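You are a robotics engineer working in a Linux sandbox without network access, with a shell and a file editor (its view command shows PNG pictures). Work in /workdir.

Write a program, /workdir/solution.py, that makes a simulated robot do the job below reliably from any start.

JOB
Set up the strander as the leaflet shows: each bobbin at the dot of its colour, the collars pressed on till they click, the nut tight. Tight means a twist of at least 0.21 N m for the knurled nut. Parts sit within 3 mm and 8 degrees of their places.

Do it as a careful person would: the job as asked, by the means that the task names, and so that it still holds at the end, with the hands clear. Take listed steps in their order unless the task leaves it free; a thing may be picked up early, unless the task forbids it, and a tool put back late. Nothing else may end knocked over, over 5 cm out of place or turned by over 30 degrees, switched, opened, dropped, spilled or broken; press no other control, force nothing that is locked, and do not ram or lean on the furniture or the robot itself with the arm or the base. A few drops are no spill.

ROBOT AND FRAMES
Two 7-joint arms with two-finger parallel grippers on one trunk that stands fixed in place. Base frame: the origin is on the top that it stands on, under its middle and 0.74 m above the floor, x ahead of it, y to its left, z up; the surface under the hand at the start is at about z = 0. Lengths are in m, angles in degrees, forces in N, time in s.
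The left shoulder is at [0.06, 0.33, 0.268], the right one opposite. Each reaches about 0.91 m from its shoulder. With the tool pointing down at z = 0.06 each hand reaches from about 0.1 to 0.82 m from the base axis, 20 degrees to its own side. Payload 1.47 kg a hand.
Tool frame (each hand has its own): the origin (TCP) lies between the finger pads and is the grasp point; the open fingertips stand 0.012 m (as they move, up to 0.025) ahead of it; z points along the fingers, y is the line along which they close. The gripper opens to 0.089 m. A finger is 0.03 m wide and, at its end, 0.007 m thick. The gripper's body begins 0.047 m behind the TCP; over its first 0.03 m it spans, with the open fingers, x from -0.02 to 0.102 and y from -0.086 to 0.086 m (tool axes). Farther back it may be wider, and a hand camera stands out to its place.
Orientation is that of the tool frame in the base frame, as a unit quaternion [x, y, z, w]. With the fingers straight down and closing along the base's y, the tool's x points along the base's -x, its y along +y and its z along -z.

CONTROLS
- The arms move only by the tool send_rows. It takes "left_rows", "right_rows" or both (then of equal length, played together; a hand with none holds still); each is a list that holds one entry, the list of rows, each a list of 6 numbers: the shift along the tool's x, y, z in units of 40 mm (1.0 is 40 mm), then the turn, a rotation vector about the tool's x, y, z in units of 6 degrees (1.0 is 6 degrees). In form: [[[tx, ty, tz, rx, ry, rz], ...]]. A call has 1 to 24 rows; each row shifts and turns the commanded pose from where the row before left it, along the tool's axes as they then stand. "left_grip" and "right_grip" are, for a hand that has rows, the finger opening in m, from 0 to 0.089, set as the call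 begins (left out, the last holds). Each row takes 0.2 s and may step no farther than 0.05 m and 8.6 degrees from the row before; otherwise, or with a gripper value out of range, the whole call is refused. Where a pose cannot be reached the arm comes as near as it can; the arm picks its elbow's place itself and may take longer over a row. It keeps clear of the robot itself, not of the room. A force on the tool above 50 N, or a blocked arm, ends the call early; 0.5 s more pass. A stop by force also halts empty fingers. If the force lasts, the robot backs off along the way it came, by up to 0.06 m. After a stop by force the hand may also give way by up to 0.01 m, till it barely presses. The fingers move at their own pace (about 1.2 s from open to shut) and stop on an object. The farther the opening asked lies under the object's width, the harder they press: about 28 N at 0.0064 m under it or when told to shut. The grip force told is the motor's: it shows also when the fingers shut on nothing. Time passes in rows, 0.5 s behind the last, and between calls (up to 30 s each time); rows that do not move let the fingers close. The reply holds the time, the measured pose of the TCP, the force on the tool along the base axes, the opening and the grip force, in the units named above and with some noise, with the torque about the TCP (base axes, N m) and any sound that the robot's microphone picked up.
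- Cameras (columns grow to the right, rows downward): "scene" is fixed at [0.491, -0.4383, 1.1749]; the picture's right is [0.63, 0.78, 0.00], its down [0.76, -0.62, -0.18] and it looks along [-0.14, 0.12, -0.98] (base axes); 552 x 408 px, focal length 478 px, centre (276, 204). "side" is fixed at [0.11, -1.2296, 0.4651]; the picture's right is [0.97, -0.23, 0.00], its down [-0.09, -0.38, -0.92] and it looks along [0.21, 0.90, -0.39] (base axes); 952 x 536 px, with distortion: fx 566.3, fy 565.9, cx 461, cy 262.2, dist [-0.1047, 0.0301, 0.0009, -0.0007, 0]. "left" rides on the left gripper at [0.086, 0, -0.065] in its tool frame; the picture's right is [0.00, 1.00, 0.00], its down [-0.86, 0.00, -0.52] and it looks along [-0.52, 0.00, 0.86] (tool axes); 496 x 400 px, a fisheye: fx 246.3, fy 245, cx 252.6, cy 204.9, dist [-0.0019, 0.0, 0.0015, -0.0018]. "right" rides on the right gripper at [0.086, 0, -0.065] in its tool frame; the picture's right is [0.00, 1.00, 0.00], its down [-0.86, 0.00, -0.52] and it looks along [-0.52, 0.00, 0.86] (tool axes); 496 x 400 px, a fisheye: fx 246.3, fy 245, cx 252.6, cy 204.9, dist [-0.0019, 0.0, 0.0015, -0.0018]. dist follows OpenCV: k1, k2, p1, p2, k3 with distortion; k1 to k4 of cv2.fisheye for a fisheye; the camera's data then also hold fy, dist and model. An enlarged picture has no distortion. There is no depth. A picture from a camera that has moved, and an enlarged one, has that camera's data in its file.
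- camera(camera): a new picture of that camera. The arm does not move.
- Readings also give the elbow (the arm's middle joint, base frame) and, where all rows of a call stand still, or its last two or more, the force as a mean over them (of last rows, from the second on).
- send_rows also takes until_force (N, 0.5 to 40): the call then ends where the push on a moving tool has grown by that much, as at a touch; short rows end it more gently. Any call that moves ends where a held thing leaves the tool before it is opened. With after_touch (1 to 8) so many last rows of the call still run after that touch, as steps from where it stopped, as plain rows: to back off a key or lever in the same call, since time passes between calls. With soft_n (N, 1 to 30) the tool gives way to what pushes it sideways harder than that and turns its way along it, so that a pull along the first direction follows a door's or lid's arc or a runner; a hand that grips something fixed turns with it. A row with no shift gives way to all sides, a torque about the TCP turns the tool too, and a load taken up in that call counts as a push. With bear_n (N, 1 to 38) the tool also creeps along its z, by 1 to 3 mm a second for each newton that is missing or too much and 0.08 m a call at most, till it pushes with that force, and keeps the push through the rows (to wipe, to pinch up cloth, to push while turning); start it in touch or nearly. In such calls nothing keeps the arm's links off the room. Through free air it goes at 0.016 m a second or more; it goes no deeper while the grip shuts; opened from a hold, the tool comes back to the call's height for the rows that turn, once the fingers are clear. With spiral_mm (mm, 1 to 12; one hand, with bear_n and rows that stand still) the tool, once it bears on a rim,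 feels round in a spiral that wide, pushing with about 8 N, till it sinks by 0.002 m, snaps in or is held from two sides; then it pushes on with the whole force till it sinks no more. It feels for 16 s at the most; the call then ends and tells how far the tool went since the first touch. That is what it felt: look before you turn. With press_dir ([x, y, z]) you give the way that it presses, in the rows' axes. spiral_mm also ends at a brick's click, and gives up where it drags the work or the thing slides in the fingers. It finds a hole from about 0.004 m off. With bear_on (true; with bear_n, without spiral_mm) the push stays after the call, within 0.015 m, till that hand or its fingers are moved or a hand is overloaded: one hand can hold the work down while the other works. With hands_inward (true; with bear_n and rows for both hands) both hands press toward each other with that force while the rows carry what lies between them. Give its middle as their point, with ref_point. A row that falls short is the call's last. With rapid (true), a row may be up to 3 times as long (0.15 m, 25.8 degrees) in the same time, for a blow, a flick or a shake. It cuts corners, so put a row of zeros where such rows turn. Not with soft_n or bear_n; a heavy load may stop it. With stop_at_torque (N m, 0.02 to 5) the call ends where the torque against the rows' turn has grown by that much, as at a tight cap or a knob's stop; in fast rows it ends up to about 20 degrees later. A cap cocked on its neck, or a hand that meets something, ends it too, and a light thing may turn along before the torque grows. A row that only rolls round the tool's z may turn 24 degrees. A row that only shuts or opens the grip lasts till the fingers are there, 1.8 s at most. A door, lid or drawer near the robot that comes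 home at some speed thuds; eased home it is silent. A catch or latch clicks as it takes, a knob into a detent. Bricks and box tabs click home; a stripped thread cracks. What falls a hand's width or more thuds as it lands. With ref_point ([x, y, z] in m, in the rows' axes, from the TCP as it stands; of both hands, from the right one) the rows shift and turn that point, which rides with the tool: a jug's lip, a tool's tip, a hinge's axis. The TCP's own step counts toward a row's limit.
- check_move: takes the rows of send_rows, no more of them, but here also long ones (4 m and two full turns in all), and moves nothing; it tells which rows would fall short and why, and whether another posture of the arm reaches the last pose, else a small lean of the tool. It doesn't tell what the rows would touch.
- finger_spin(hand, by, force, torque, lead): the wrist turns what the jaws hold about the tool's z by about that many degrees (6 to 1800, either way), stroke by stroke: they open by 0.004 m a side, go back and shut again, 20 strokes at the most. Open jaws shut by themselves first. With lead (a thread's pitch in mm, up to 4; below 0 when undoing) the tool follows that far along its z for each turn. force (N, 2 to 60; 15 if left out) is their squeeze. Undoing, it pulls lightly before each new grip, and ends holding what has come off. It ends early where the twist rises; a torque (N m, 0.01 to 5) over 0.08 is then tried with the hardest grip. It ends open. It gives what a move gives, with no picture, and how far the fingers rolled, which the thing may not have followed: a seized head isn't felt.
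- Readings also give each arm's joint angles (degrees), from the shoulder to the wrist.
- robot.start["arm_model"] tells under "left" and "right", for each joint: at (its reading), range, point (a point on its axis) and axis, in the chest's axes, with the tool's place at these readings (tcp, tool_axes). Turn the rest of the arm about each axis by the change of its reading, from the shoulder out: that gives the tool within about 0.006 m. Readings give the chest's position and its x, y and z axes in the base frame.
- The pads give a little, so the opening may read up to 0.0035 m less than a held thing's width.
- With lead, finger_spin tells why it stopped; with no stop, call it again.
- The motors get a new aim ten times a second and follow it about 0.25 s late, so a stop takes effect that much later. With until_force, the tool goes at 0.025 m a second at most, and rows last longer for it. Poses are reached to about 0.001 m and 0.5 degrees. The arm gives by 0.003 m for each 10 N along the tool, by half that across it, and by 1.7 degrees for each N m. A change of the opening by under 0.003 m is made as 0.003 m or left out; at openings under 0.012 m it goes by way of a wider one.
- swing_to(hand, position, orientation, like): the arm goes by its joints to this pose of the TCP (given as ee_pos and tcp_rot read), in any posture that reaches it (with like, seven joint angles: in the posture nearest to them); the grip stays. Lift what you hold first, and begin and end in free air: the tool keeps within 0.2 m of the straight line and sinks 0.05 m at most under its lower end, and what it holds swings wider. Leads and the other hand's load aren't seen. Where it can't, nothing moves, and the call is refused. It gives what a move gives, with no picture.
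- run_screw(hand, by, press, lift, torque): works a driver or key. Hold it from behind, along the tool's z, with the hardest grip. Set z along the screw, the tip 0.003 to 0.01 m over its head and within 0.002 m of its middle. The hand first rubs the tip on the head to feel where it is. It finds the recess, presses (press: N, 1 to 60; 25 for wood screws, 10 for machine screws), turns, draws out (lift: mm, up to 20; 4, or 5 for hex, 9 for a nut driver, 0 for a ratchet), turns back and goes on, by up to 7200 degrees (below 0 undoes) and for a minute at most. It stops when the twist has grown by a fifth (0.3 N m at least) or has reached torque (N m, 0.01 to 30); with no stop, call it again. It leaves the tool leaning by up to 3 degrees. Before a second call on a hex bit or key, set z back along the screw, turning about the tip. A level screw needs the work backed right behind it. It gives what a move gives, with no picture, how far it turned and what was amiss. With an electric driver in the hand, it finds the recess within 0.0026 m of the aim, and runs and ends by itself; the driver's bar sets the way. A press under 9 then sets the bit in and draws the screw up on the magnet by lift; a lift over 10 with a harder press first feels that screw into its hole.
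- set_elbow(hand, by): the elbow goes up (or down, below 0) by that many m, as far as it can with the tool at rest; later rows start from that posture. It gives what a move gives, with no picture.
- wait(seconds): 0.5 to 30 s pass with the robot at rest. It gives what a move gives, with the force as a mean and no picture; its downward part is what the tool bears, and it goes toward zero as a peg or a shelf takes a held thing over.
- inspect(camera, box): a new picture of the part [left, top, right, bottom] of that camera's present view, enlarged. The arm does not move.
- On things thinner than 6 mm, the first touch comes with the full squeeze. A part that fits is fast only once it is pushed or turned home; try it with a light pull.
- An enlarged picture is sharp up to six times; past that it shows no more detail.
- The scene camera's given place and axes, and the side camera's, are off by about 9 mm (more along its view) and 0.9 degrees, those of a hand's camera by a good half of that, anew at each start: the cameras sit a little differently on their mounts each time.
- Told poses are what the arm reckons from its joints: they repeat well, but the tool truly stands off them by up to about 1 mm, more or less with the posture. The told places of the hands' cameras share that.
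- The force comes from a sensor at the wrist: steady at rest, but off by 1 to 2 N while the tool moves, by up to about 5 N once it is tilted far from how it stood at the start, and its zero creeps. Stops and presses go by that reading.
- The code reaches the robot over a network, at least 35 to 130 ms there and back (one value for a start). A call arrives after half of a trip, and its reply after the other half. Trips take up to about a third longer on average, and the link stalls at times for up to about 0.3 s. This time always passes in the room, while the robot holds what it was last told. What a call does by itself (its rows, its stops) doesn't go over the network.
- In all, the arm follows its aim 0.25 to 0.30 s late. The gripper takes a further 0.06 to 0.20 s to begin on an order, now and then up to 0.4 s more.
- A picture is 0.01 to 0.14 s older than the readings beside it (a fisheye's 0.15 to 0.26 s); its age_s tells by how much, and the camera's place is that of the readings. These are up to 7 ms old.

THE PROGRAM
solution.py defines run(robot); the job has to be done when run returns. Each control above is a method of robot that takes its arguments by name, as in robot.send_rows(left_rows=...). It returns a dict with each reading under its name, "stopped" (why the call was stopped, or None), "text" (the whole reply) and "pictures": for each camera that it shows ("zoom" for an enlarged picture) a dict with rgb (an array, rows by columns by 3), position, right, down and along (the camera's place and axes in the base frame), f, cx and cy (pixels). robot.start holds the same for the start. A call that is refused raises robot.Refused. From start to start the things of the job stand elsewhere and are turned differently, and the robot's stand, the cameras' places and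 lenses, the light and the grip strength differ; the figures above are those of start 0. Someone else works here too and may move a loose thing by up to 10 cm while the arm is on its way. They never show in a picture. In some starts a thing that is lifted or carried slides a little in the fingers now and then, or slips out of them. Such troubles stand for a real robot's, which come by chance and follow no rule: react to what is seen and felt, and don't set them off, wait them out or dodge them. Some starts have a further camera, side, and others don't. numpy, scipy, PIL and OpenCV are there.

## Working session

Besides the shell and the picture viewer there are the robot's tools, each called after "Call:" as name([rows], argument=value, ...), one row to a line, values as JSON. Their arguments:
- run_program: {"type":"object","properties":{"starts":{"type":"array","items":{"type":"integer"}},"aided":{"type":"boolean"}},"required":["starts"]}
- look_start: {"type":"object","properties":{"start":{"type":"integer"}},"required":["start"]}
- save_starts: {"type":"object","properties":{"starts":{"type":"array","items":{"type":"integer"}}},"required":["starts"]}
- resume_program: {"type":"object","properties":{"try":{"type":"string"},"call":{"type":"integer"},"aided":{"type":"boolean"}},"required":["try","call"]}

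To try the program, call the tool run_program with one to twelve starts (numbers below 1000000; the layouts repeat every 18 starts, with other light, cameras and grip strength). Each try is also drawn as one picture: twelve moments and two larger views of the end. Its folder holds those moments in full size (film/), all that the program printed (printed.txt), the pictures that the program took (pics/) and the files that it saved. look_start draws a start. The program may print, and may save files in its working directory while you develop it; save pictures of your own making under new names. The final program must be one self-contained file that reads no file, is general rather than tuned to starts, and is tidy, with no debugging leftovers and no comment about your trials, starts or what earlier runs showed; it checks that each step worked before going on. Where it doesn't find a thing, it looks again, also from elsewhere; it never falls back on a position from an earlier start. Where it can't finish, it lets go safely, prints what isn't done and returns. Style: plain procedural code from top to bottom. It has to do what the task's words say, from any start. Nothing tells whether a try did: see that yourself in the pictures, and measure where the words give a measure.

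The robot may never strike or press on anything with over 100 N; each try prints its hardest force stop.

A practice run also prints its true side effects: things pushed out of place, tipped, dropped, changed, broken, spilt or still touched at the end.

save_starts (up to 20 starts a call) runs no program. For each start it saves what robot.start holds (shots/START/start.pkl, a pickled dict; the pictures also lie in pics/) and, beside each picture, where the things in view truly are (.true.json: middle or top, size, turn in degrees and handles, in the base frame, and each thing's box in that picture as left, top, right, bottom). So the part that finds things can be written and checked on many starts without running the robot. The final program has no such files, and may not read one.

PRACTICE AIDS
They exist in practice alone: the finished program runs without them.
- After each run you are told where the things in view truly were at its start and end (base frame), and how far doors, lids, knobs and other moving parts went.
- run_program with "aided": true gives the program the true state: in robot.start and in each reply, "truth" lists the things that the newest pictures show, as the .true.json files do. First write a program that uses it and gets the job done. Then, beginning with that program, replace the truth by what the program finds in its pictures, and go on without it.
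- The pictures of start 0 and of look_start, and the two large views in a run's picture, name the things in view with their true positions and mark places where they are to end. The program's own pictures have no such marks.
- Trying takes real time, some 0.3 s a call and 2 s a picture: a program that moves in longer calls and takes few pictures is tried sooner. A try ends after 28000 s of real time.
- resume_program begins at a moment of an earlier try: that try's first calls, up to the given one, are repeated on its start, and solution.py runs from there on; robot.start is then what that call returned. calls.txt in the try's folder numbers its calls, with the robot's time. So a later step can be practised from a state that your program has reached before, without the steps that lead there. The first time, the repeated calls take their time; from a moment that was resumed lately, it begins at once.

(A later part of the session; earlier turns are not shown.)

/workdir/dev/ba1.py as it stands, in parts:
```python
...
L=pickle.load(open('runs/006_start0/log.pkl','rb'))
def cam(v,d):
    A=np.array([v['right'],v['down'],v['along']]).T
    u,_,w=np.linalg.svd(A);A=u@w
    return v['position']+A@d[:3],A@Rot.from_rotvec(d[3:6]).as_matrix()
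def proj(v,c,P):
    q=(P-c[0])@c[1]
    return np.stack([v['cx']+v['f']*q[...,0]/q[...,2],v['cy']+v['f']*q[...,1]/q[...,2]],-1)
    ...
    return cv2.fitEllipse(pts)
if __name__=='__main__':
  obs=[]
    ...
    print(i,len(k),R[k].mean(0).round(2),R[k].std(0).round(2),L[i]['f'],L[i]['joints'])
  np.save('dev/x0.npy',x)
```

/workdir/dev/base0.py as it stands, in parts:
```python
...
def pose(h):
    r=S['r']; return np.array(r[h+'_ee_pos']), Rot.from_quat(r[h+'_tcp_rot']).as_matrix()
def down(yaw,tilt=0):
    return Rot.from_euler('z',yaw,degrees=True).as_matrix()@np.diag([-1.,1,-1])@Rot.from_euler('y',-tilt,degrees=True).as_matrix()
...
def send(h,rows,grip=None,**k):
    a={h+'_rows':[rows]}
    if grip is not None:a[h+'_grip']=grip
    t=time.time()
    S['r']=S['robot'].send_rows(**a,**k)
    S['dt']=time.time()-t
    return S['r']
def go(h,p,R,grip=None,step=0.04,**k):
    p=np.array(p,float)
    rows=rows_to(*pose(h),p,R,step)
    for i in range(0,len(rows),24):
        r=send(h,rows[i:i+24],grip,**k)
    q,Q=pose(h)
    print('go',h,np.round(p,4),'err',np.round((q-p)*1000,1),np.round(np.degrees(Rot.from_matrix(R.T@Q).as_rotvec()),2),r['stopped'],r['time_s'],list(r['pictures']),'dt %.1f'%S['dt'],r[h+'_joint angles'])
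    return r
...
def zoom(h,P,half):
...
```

View /workdir/pics/m.png

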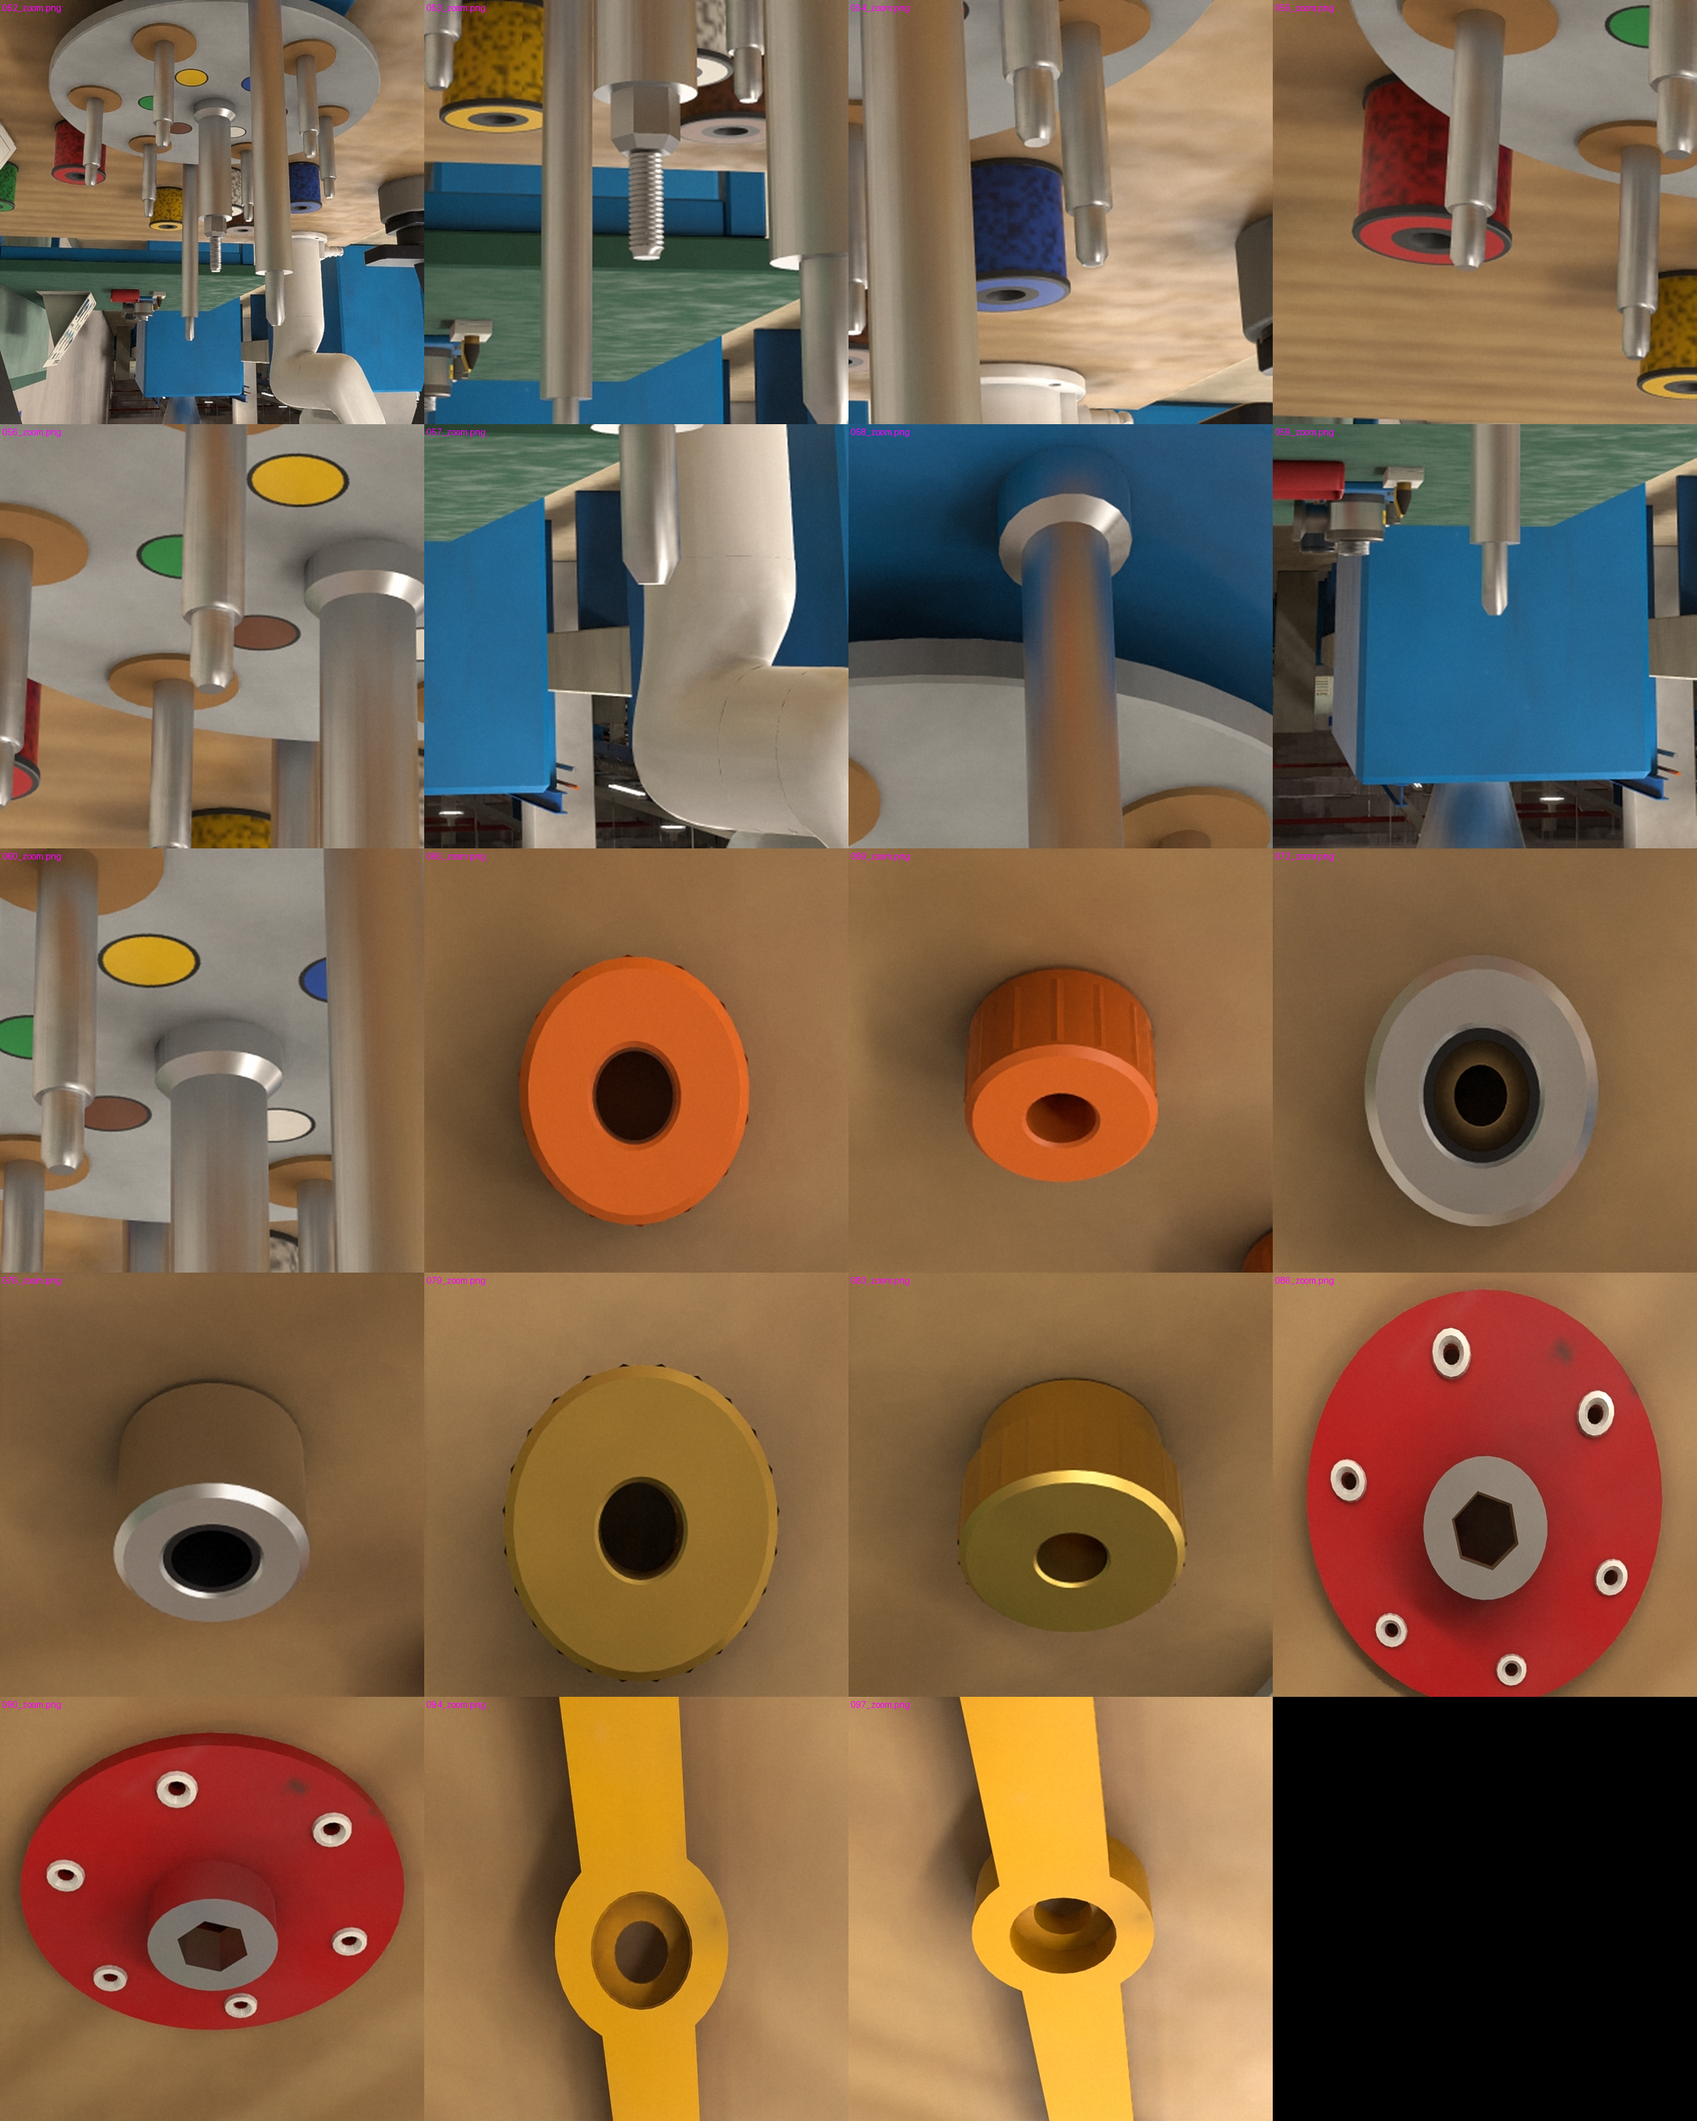

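```bash
cd /workdir; cat > dev/meas.py <<'E'
import sys;sys.path.insert(0,'dev')
from ba1 import *
x=np.load('dev/x0.npy');C=x[:3].copy();C[2]=0
def rect(v,O,U,V,ur,vr,s):
    u=np.arange(ur[0],ur[1],1/s);w=np.arange(vr[1],vr[0],-1/s)
    P=O+u[None,:,None]*U/1000+w[:,None,None]*V/1000
    p=proj(v,cam(v,x[5:]),P).astype(np.float32)
    im=cv2.remap(v['rgb'],p[...,0],p[...,1],cv2.INTER_CUBIC)
    for k in range(int(np.ceil(ur[0])),int(ur[1])):
        X=int(round((k-ur[0])*s));cv2.line(im,(X,0),(X,12 if k%5==0 else 5),(255,0,255))
        if k%5==0: cv2.putText(im,str(k),(X-6,24),0,0.35,(255,0,255))
    for k in range(int(np.ceil(vr[0])),int(vr[1])):
        Y=int(round((vr[1]-k)*s));cv2.line(im,(0,Y),(12 if k%5==0 else 5,Y),(255,0,255))
        if k%5==0:
            cv2.putText(im,str(k),(14,Y+4),0,0.35,(255,0,255)); im[Y,40::6]=(0,255,255)
    return im
def side(v,P,zr,w=14,s=12):
    c=cam(v,x[5:])[0];d=P-c;d[2]=0;d/=np.linalg.norm(d)
    return rect(v,P*[1,1,0],np.array([d[1],-d[0],0]),np.array([0,0,1.]),(-w,w),zr,s)
def hcat(ims):
    h=max(i.shape[0] for i in ims)
    return np.hstack([np.pad(i,((0,h-i.shape[0]),(0,4),(0,0))) for i in ims])
if __name__=='__main__':
    # radial profiles on disc
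    v=L[0]
    def prof(v,O,r,z,angs):
        a=np.radians(angs);P=O[:2]+r[None,:,None]/1000*np.c_[np.cos(a),np.sin(a)][:,None]
        P=np.concatenate([P,np.full(P.shape[:2]+(1,),z)],-1)
        p=proj(v,cam(v,x[5:]),P)
        return np.stack([map_coordinates(v['rgb'][...,k].astype(float),[p[...,1],p[...,0]],order=3) for k in range(3)],-1)
    r=np.arange(20,135,0.1)
    for vi in (0,5,9):
      for ang in range(0,360,60):
        pr=prof(L[vi],C,r,x[2],[ang])[0];g=np.linalg.norm(np.gradient(gaussian_filter(pr,(3,0)),axis=0),axis=1)
        pk=[round(float(r[i]),1) for i in range(1,len(r)-1) if g[i]>g[i-1] and g[i]>=g[i+1] and g[i]>2.]
        print(vi,ang,pk)
    S=[v for v in L if v['tag']=='sidez']
    sp=lambda a:C+0.09*np.array([np.cos(np.radians(a)),np.sin(np.radians(a)),0])
    ims=[side(S[0],C,(125,190),16),side(S[4],sp(-60),(55,120)),side(S[2],sp(0),(55,120)),side(S[5-1+0],C+[0,-.138,0],(175,240)) ,side(S[6],C+[0,.138,0],(175,240))]
    ims[1]=side(S[3],sp(-60),(55,120))
    cv2.imwrite('pics/m.png',hcat(ims)[...,::-1])
E
python3 dev/meas.py
```

```text
0 0 [24.6, 25.8, 27.9, 33.4, 34.6, 35.9, 54.9, 56.1, 57.4, 58.9, 68.7, 69.9, 82.6, 106.0, 114.3, 120.7, 121.9]
0 60 [34.7, 35.9, 56.0, 57.2, 58.5, 68.7, 69.7, 82.4, 110.0, 111.8, 119.3, 124.1]
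0 120 [34.6, 35.7, 36.9, 55.0, 56.1, 57.3, 68.5, 69.4, 105.1, 107.3, 118.5, 119.4, 120.5, 129.9, 131.6, 133.9]
0 180 [34.5, 35.7, 56.2, 57.3, 67.4, 68.2, 69.2, 79.6, 81.2, 82.2, 84.2, 91.7, 98.5, 106.0, 107.3, 118.7, 119.6]
0 240 [34.7, 35.9, 56.2, 57.4, 66.8, 68.6, 69.6, 82.7, 98.3, 107.4, 118.6, 119.6, 129.4, 133.9]
0 300 [34.8, 36.0, 37.1, 55.3, 56.3, 57.5, 58.6, 68.9, 69.9, 82.6, 104.3, 111.6, 119.5, 124.0]
5 0 [21.8, 33.6, 34.7, 35.9, 36.9, 55.3, 56.3, 57.6, 58.7, 69.0, 97.5, 98.7, 105.7, 112.0, 113.1, 119.4]
5 60 [34.0, 35.2, 36.5, 56.6, 57.8, 59.0, 69.3, 70.3, 82.9, 97.6, 99.1, 106.1, 111.0, 112.1, 113.3, 119.9, 130.3]
5 120 [35.0, 36.2, 37.4, 55.4, 56.5, 57.7, 69.0, 70.0, 82.7, 97.6, 99.1, 106.3, 112.2, 113.5, 118.3, 119.7, 124.3, 128.9]
5 180 [33.1, 34.4, 35.6, 56.0, 57.2, 68.3, 69.3, 97.4, 99.0, 106.2, 118.3, 119.5]
5 240 [34.2, 35.3, 55.7, 56.8, 65.9, 67.0, 68.2, 68.9, 80.0, 83.6, 94.2, 97.1, 105.8, 111.9, 112.7, 118.1, 118.9, 124.3, 128.0, 128.8]
5 300 [34.3, 35.4, 55.0, 55.9, 56.9, 67.1, 68.4, 69.2, 82.0, 83.2, 85.8, 97.1, 98.6, 105.4, 111.7, 112.6, 119.1, 128.8, 129.8, 130.9]
9 0 [20.7, 22.5, 34.5, 35.7, 56.2, 57.3, 67.5, 68.7, 69.5, 82.3, 96.9, 98.9, 106.0, 119.6, 134.6]
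9 60 [33.4, 34.5, 35.7, 56.0, 57.2, 68.6, 69.5, 82.2, 106.0, 112.2, 113.1, 119.4, 120.5, 129.7]
9 120 [34.6, 35.8, 36.9, 55.0, 56.2, 57.4, 58.5, 68.6, 69.7, 97.9, 99.5, 106.7, 111.4, 112.6, 113.8, 118.4, 119.6, 120.8, 124.7, 126.5, 129.0]
9 180 [33.5, 34.7, 35.9, 56.4, 57.6, 58.9, 67.1, 68.8, 69.8, 82.3, 98.4, 100.0, 107.4, 113.4, 115.0, 119.6]
9 240 [35.0, 36.1, 56.4, 57.5, 68.9, 69.9, 82.7, 98.7, 107.6, 113.7, 114.8, 119.7, 128.6]
9 300 [34.8, 36.0, 36.9, 55.4, 56.3, 57.5, 68.9, 69.8, 82.6, 98.4, 99.6, 107.1, 113.0, 114.0, 119.6, 127.9, 129.4, 130.9]Traceback (most recent call last):
  File "/workdir/dev/meas.py", line 39, in <module>
    ims=[side(S[0],C,(125,190),16),side(S[4],sp(-60),(55,120)),side(S[2],sp(0),(55,120)),side(S[5-1+0],C+[0,-.138,0],(175,240)) ,side(S[6],C+[0,.138,0],(175,240))]
         ~~~~^^^^^^^^^^^^^^^^^^^^^
  File "/workdir/dev/meas.py", line 19, in side
    return rect(v,P*[1,1,0],np.array([d[1],-d[0],0]),np.array([0,0,1.]),(-w,w),zr,s)
  File "/workdir/dev/meas.py", line 15, in rect
    cv2.putText(im,str(k),(14,Y+4),0,0.35,(255,0,255)); im[Y,40::6]=(0,255,255)
                                                        ~~^^^^^^^^^
IndexError: index 780 is out of bounds for axis 0 with size 780
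```

View /workdir/pics/m.png

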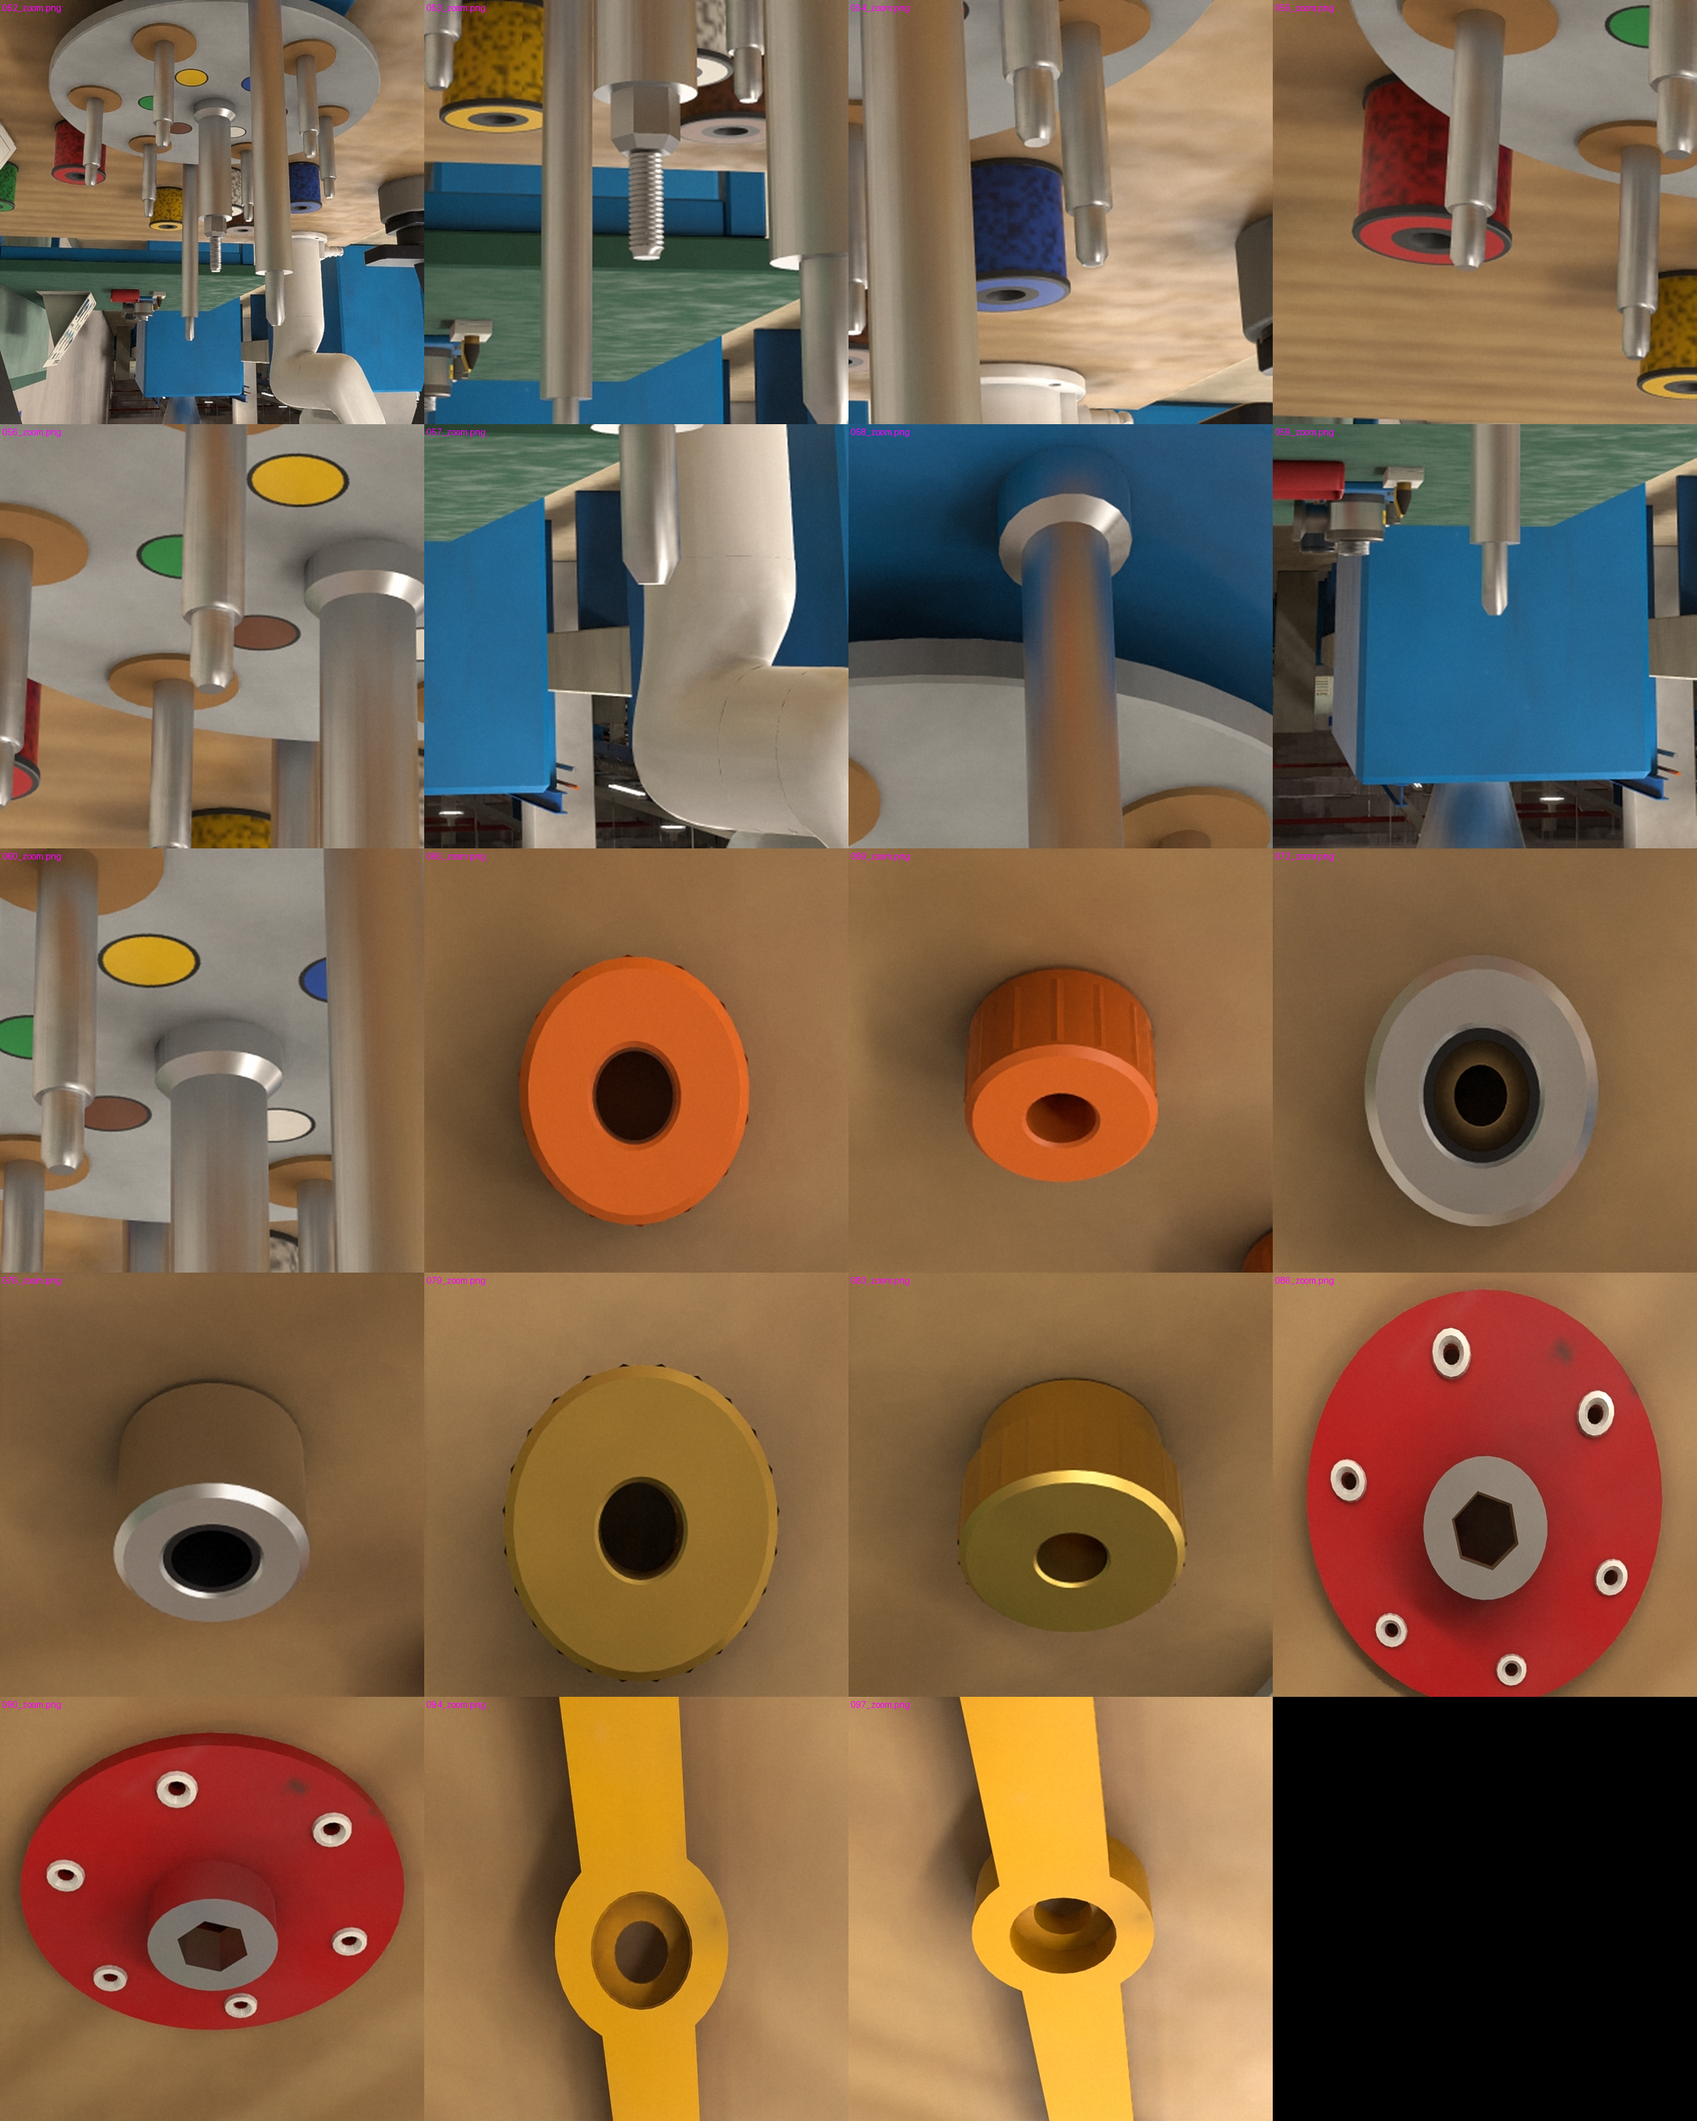

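```bash
cd /workdir; python3 - <<'E'
import re
s=open('dev/meas.py').read()
s=s.replace("im[Y,40::6]","im[min(Y,len(im)-1),40::6]")
s=s[:s.index("if __name__")]
open('dev/meas.py','w').write(s)
E
cat > dev/m2.py <<'E'
from meas import *
S=[v for v in L if v['tag']=='sidez']
sp=lambda a:C+0.0875*np.array([np.cos(np.radians(a)),np.sin(np.radians(a)),0])
ims=[side(S[0],C,(120,190),16,10),side(S[3],sp(-60),(50,120),14,10),side(S[2],sp(0),(50,120),14,10),side(S[4],C+[0,-.138,0],(180,250),14,10) ,side(S[6],C+[0,.138,0],(180,250),14,10)]
cv2.imwrite('pics/m.png',hcat(ims)[...,::-1])
E
PYTHONPATH=dev python3 dev/m2.py
```

```text
Traceback (most recent call last):
  File "/workdir/dev/m2.py", line 1, in <module>
    from meas import *
  File "/workdir/dev/meas.py", line 2, in <module>
    from ba1 import *
  File "/workdir/dev/ba1.py", line 1, in <module>
    import pickle,numpy as np,cv2
ModuleNotFoundError: No module named 'cv2'
```

View /workdir/pics/m.png

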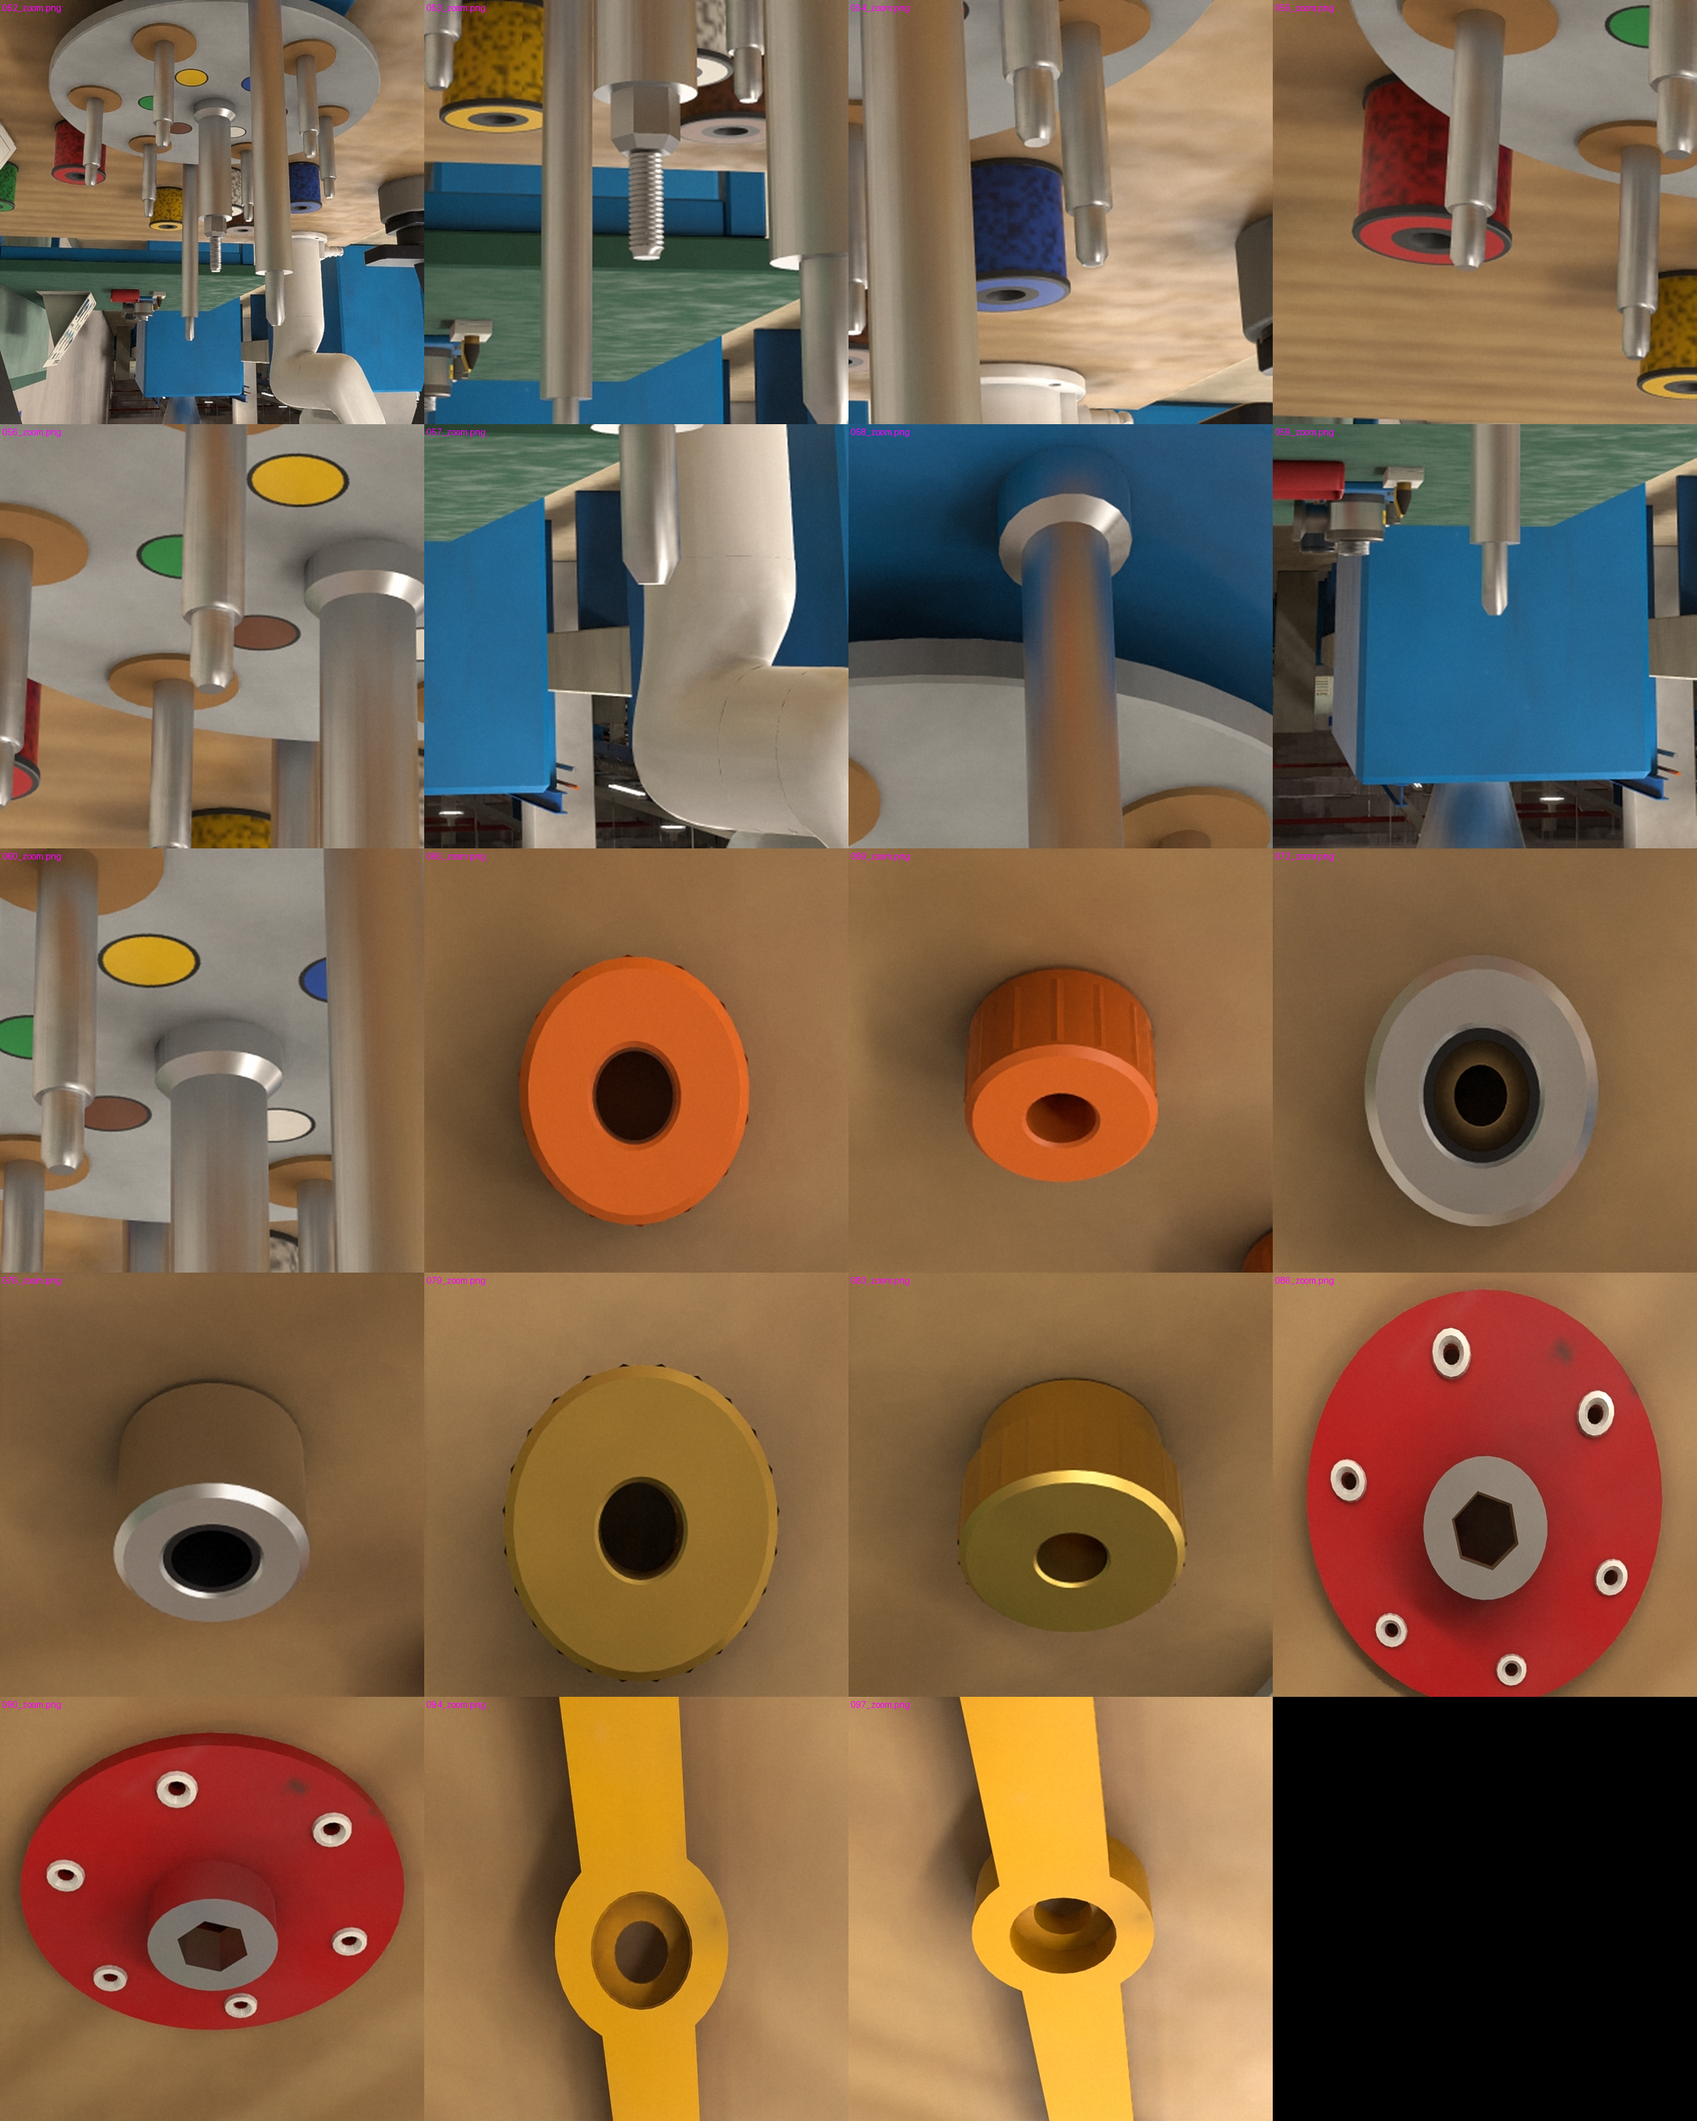

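```bash
cd /workdir; rm pics/m.png; python3 dev/m2.py && echo ok
```

```text
ok
```

View /workdir/pics/m.png

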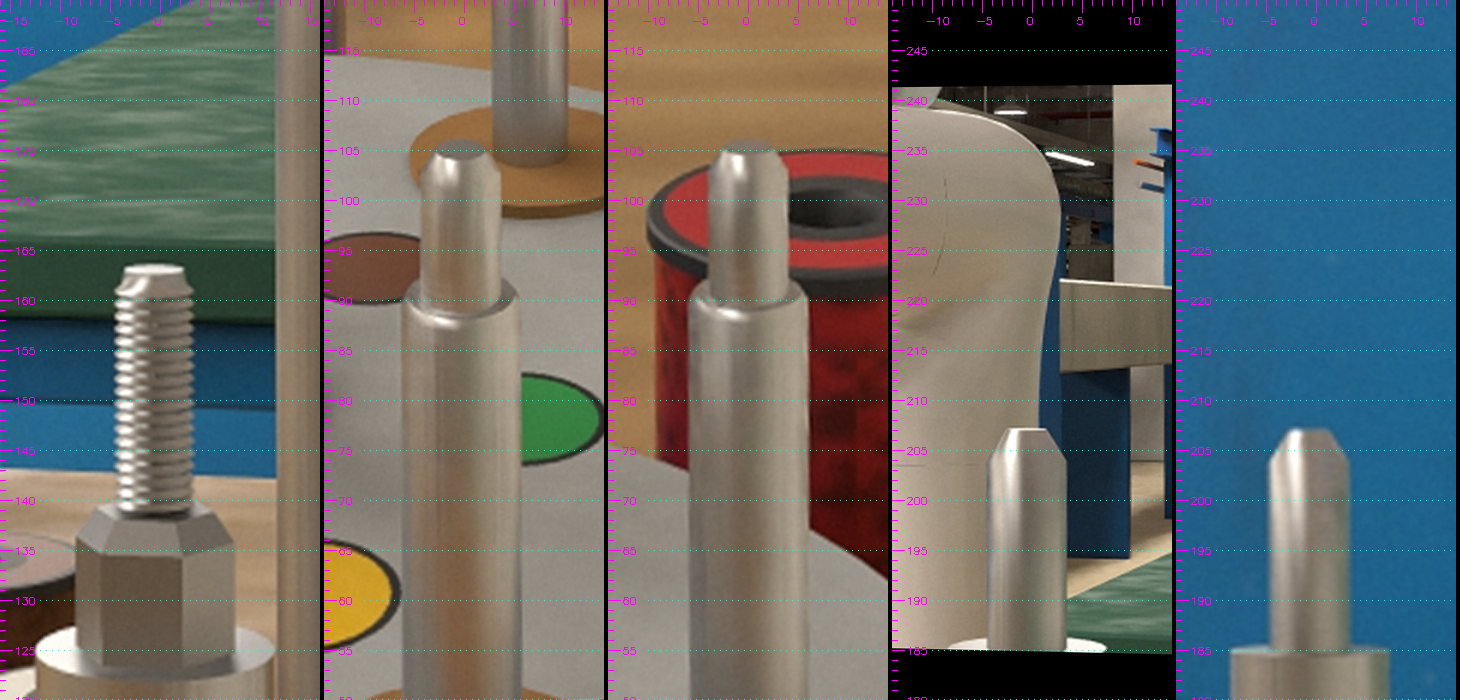

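```bash
cd /workdir; rm -f pics/m.png; cat > dev/m3.py <<'E'
from meas import *
X=np.array([1.,0,0]);Y=np.array([0,1.,0])
def top(v,P,z,w,s): return rect(v,np.array([P[0],P[1],z]),X,Y,(-w,w),(-w,w),s)
def radial(v,P,z,rmax):
    # centre by symmetry, then radial profile edges
    r=np.arange(0,rmax,0.05);a=np.linspace(0,2*np.pi,90,endpoint=False)
    def pol(c):
        Q=np.array(c)+r[None,:,None]/1000*np.c_[np.cos(a),np.sin(a)][:,None]
        Q=np.concatenate([Q,np.full(Q.shape[:2]+(1,),z)],-1);p=proj(v,cam(v,x[5:]),Q)
        return np.stack([map_coordinates(v['rgb'][...,k].astype(float),[p[...,1],p[...,0]],order=1) for k in range(3)],-1)
    from scipy.optimize import minimize
    o=minimize(lambda d:pol(np.array(P)+d/1000).var(0).sum(),[0,0],method='Nelder-Mead',options=dict(initial_simplex=[[0,0],[1,0],[0,1]],xatol=.01,fatol=1e9))
    c=np.array(P)+o.x/1000
    pr=np.median(pol(c),0);g=np.linalg.norm(np.gradient(gaussian_filter(pr,(1,0)),axis=0),axis=1)
    print(v['tag'],c.round(4),[(round(float(r[i]),2),round(float(g[i]),1)) for i in range(1,len(r)-1) if g[i]>g[i-1] and g[i]>=g[i+1] and g[i]>1.2])
    return c
T=lambda t:[v for v in L if v['tag']==t]
ims=[];ims2=[]
for t,P,z,w in (('collar',[.445,-.564],.016,14),('die',[.45,-.46],.021,14),('nut',[.61,-.556],.021,16),('plate',[.458,-.696],.018,16),('bridge',[.148,-.581],.015,22)):
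    c=radial(T(t)[0],P,z,w)
    ims2.append(side(T(t)[1],np.r_[c,0],(-15,35),22,8))
    if t=='plate':
        radial(T(t)[0],c,.004,50)
        ims.append(top(T(t)[0],c,.018,16,15));ims.append(top(T(t)[0],c,.0055,48,6));ims.append(top(T(t)[1],c,.0055,48,6))
a=hcat(ims);b=hcat(ims2);W=max(a.shape[1],b.shape[1])
cv2.imwrite('pics/m.png',np.vstack([np.pad(i,((0,0),(0,W-i.shape[1]),(0,0))) for i in (a,b)])[...,::-1])
E
python3 dev/m3.py && echo ok
cat dev/base0.py - > solution.py <<'E'
log=[]
def snap(h,P,half,tag):
    S['r']=S['robot'].wait(seconds=0.5)
    r=zoom(h,P,half)
    log.append({k:v for k,v in r['pictures']['zoom'].items()}|dict(pose=pose(h),other=pose('left'),hand=h,tag=tag,grip=S['r']['left_grip_width']))
def run(robot):
    S['robot']=robot;S['r']=robot.start
    P=np.array([0.35,0.05,0.3])
    go('left',P,down(0))
    go('right',[0.35,-0.4,0.42],down(90))
    go('right',[0.35,-0.30,0.45],down(90,60))
    Q=P+[0,0,0.09]
    snap('right',Q,90,'a')
    go('left',P,down(-90))
    for g in (0.089,0.064,0.05,0.024,0.0):
        send('left',[[0]*6]*7,g)
        snap('right',Q,90,'b')
    pickle.dump(log,open('log.pkl','wb'))
E
```

```text
collar [ 0.4451 -0.5642] [(3.95, 13.0), (4.3, 12.4), (4.5, 11.1), (4.7, 9.6), (11.1, 7.5), (11.8, 9.2), (11.95, 8.3)]
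die [ 0.4507 -0.4597] [(2.7, 25.9), (3.0, 2.4), (3.3, 2.3), (3.7, 2.4), (3.95, 1.7), (4.7, 1.3), (4.95, 4.5), (5.9, 37.9), (6.4, 1.6), (10.8, 1.5), (11.9, 16.1)]
nut [ 0.6102 -0.5555] [(3.85, 4.4), (4.55, 20.6), (5.05, 1.3), (13.15, 5.2), (13.6, 3.3), (13.9, 8.5)]
plate [ 0.4594 -0.6958] [(6.9, 7.6), (7.25, 4.6), (7.55, 19.3), (14.65, 3.2), (14.95, 21.0)]
plate [ 0.4595 -0.6957] [(7.45, 7.6), (7.9, 4.9), (8.3, 21.1), (15.85, 2.3), (16.3, 20.4), (16.7, 2.3), (45.75, 2.7), (46.2, 7.8), (49.3, 1.5)]
bridge [ 0.1476 -0.5815] [(6.15, 5.9), (6.55, 9.8), (6.95, 1.4), (10.45, 1.2), (11.65, 3.0), (12.3, 18.5), (20.95, 17.1), (21.35, 2.8)]
ok
```

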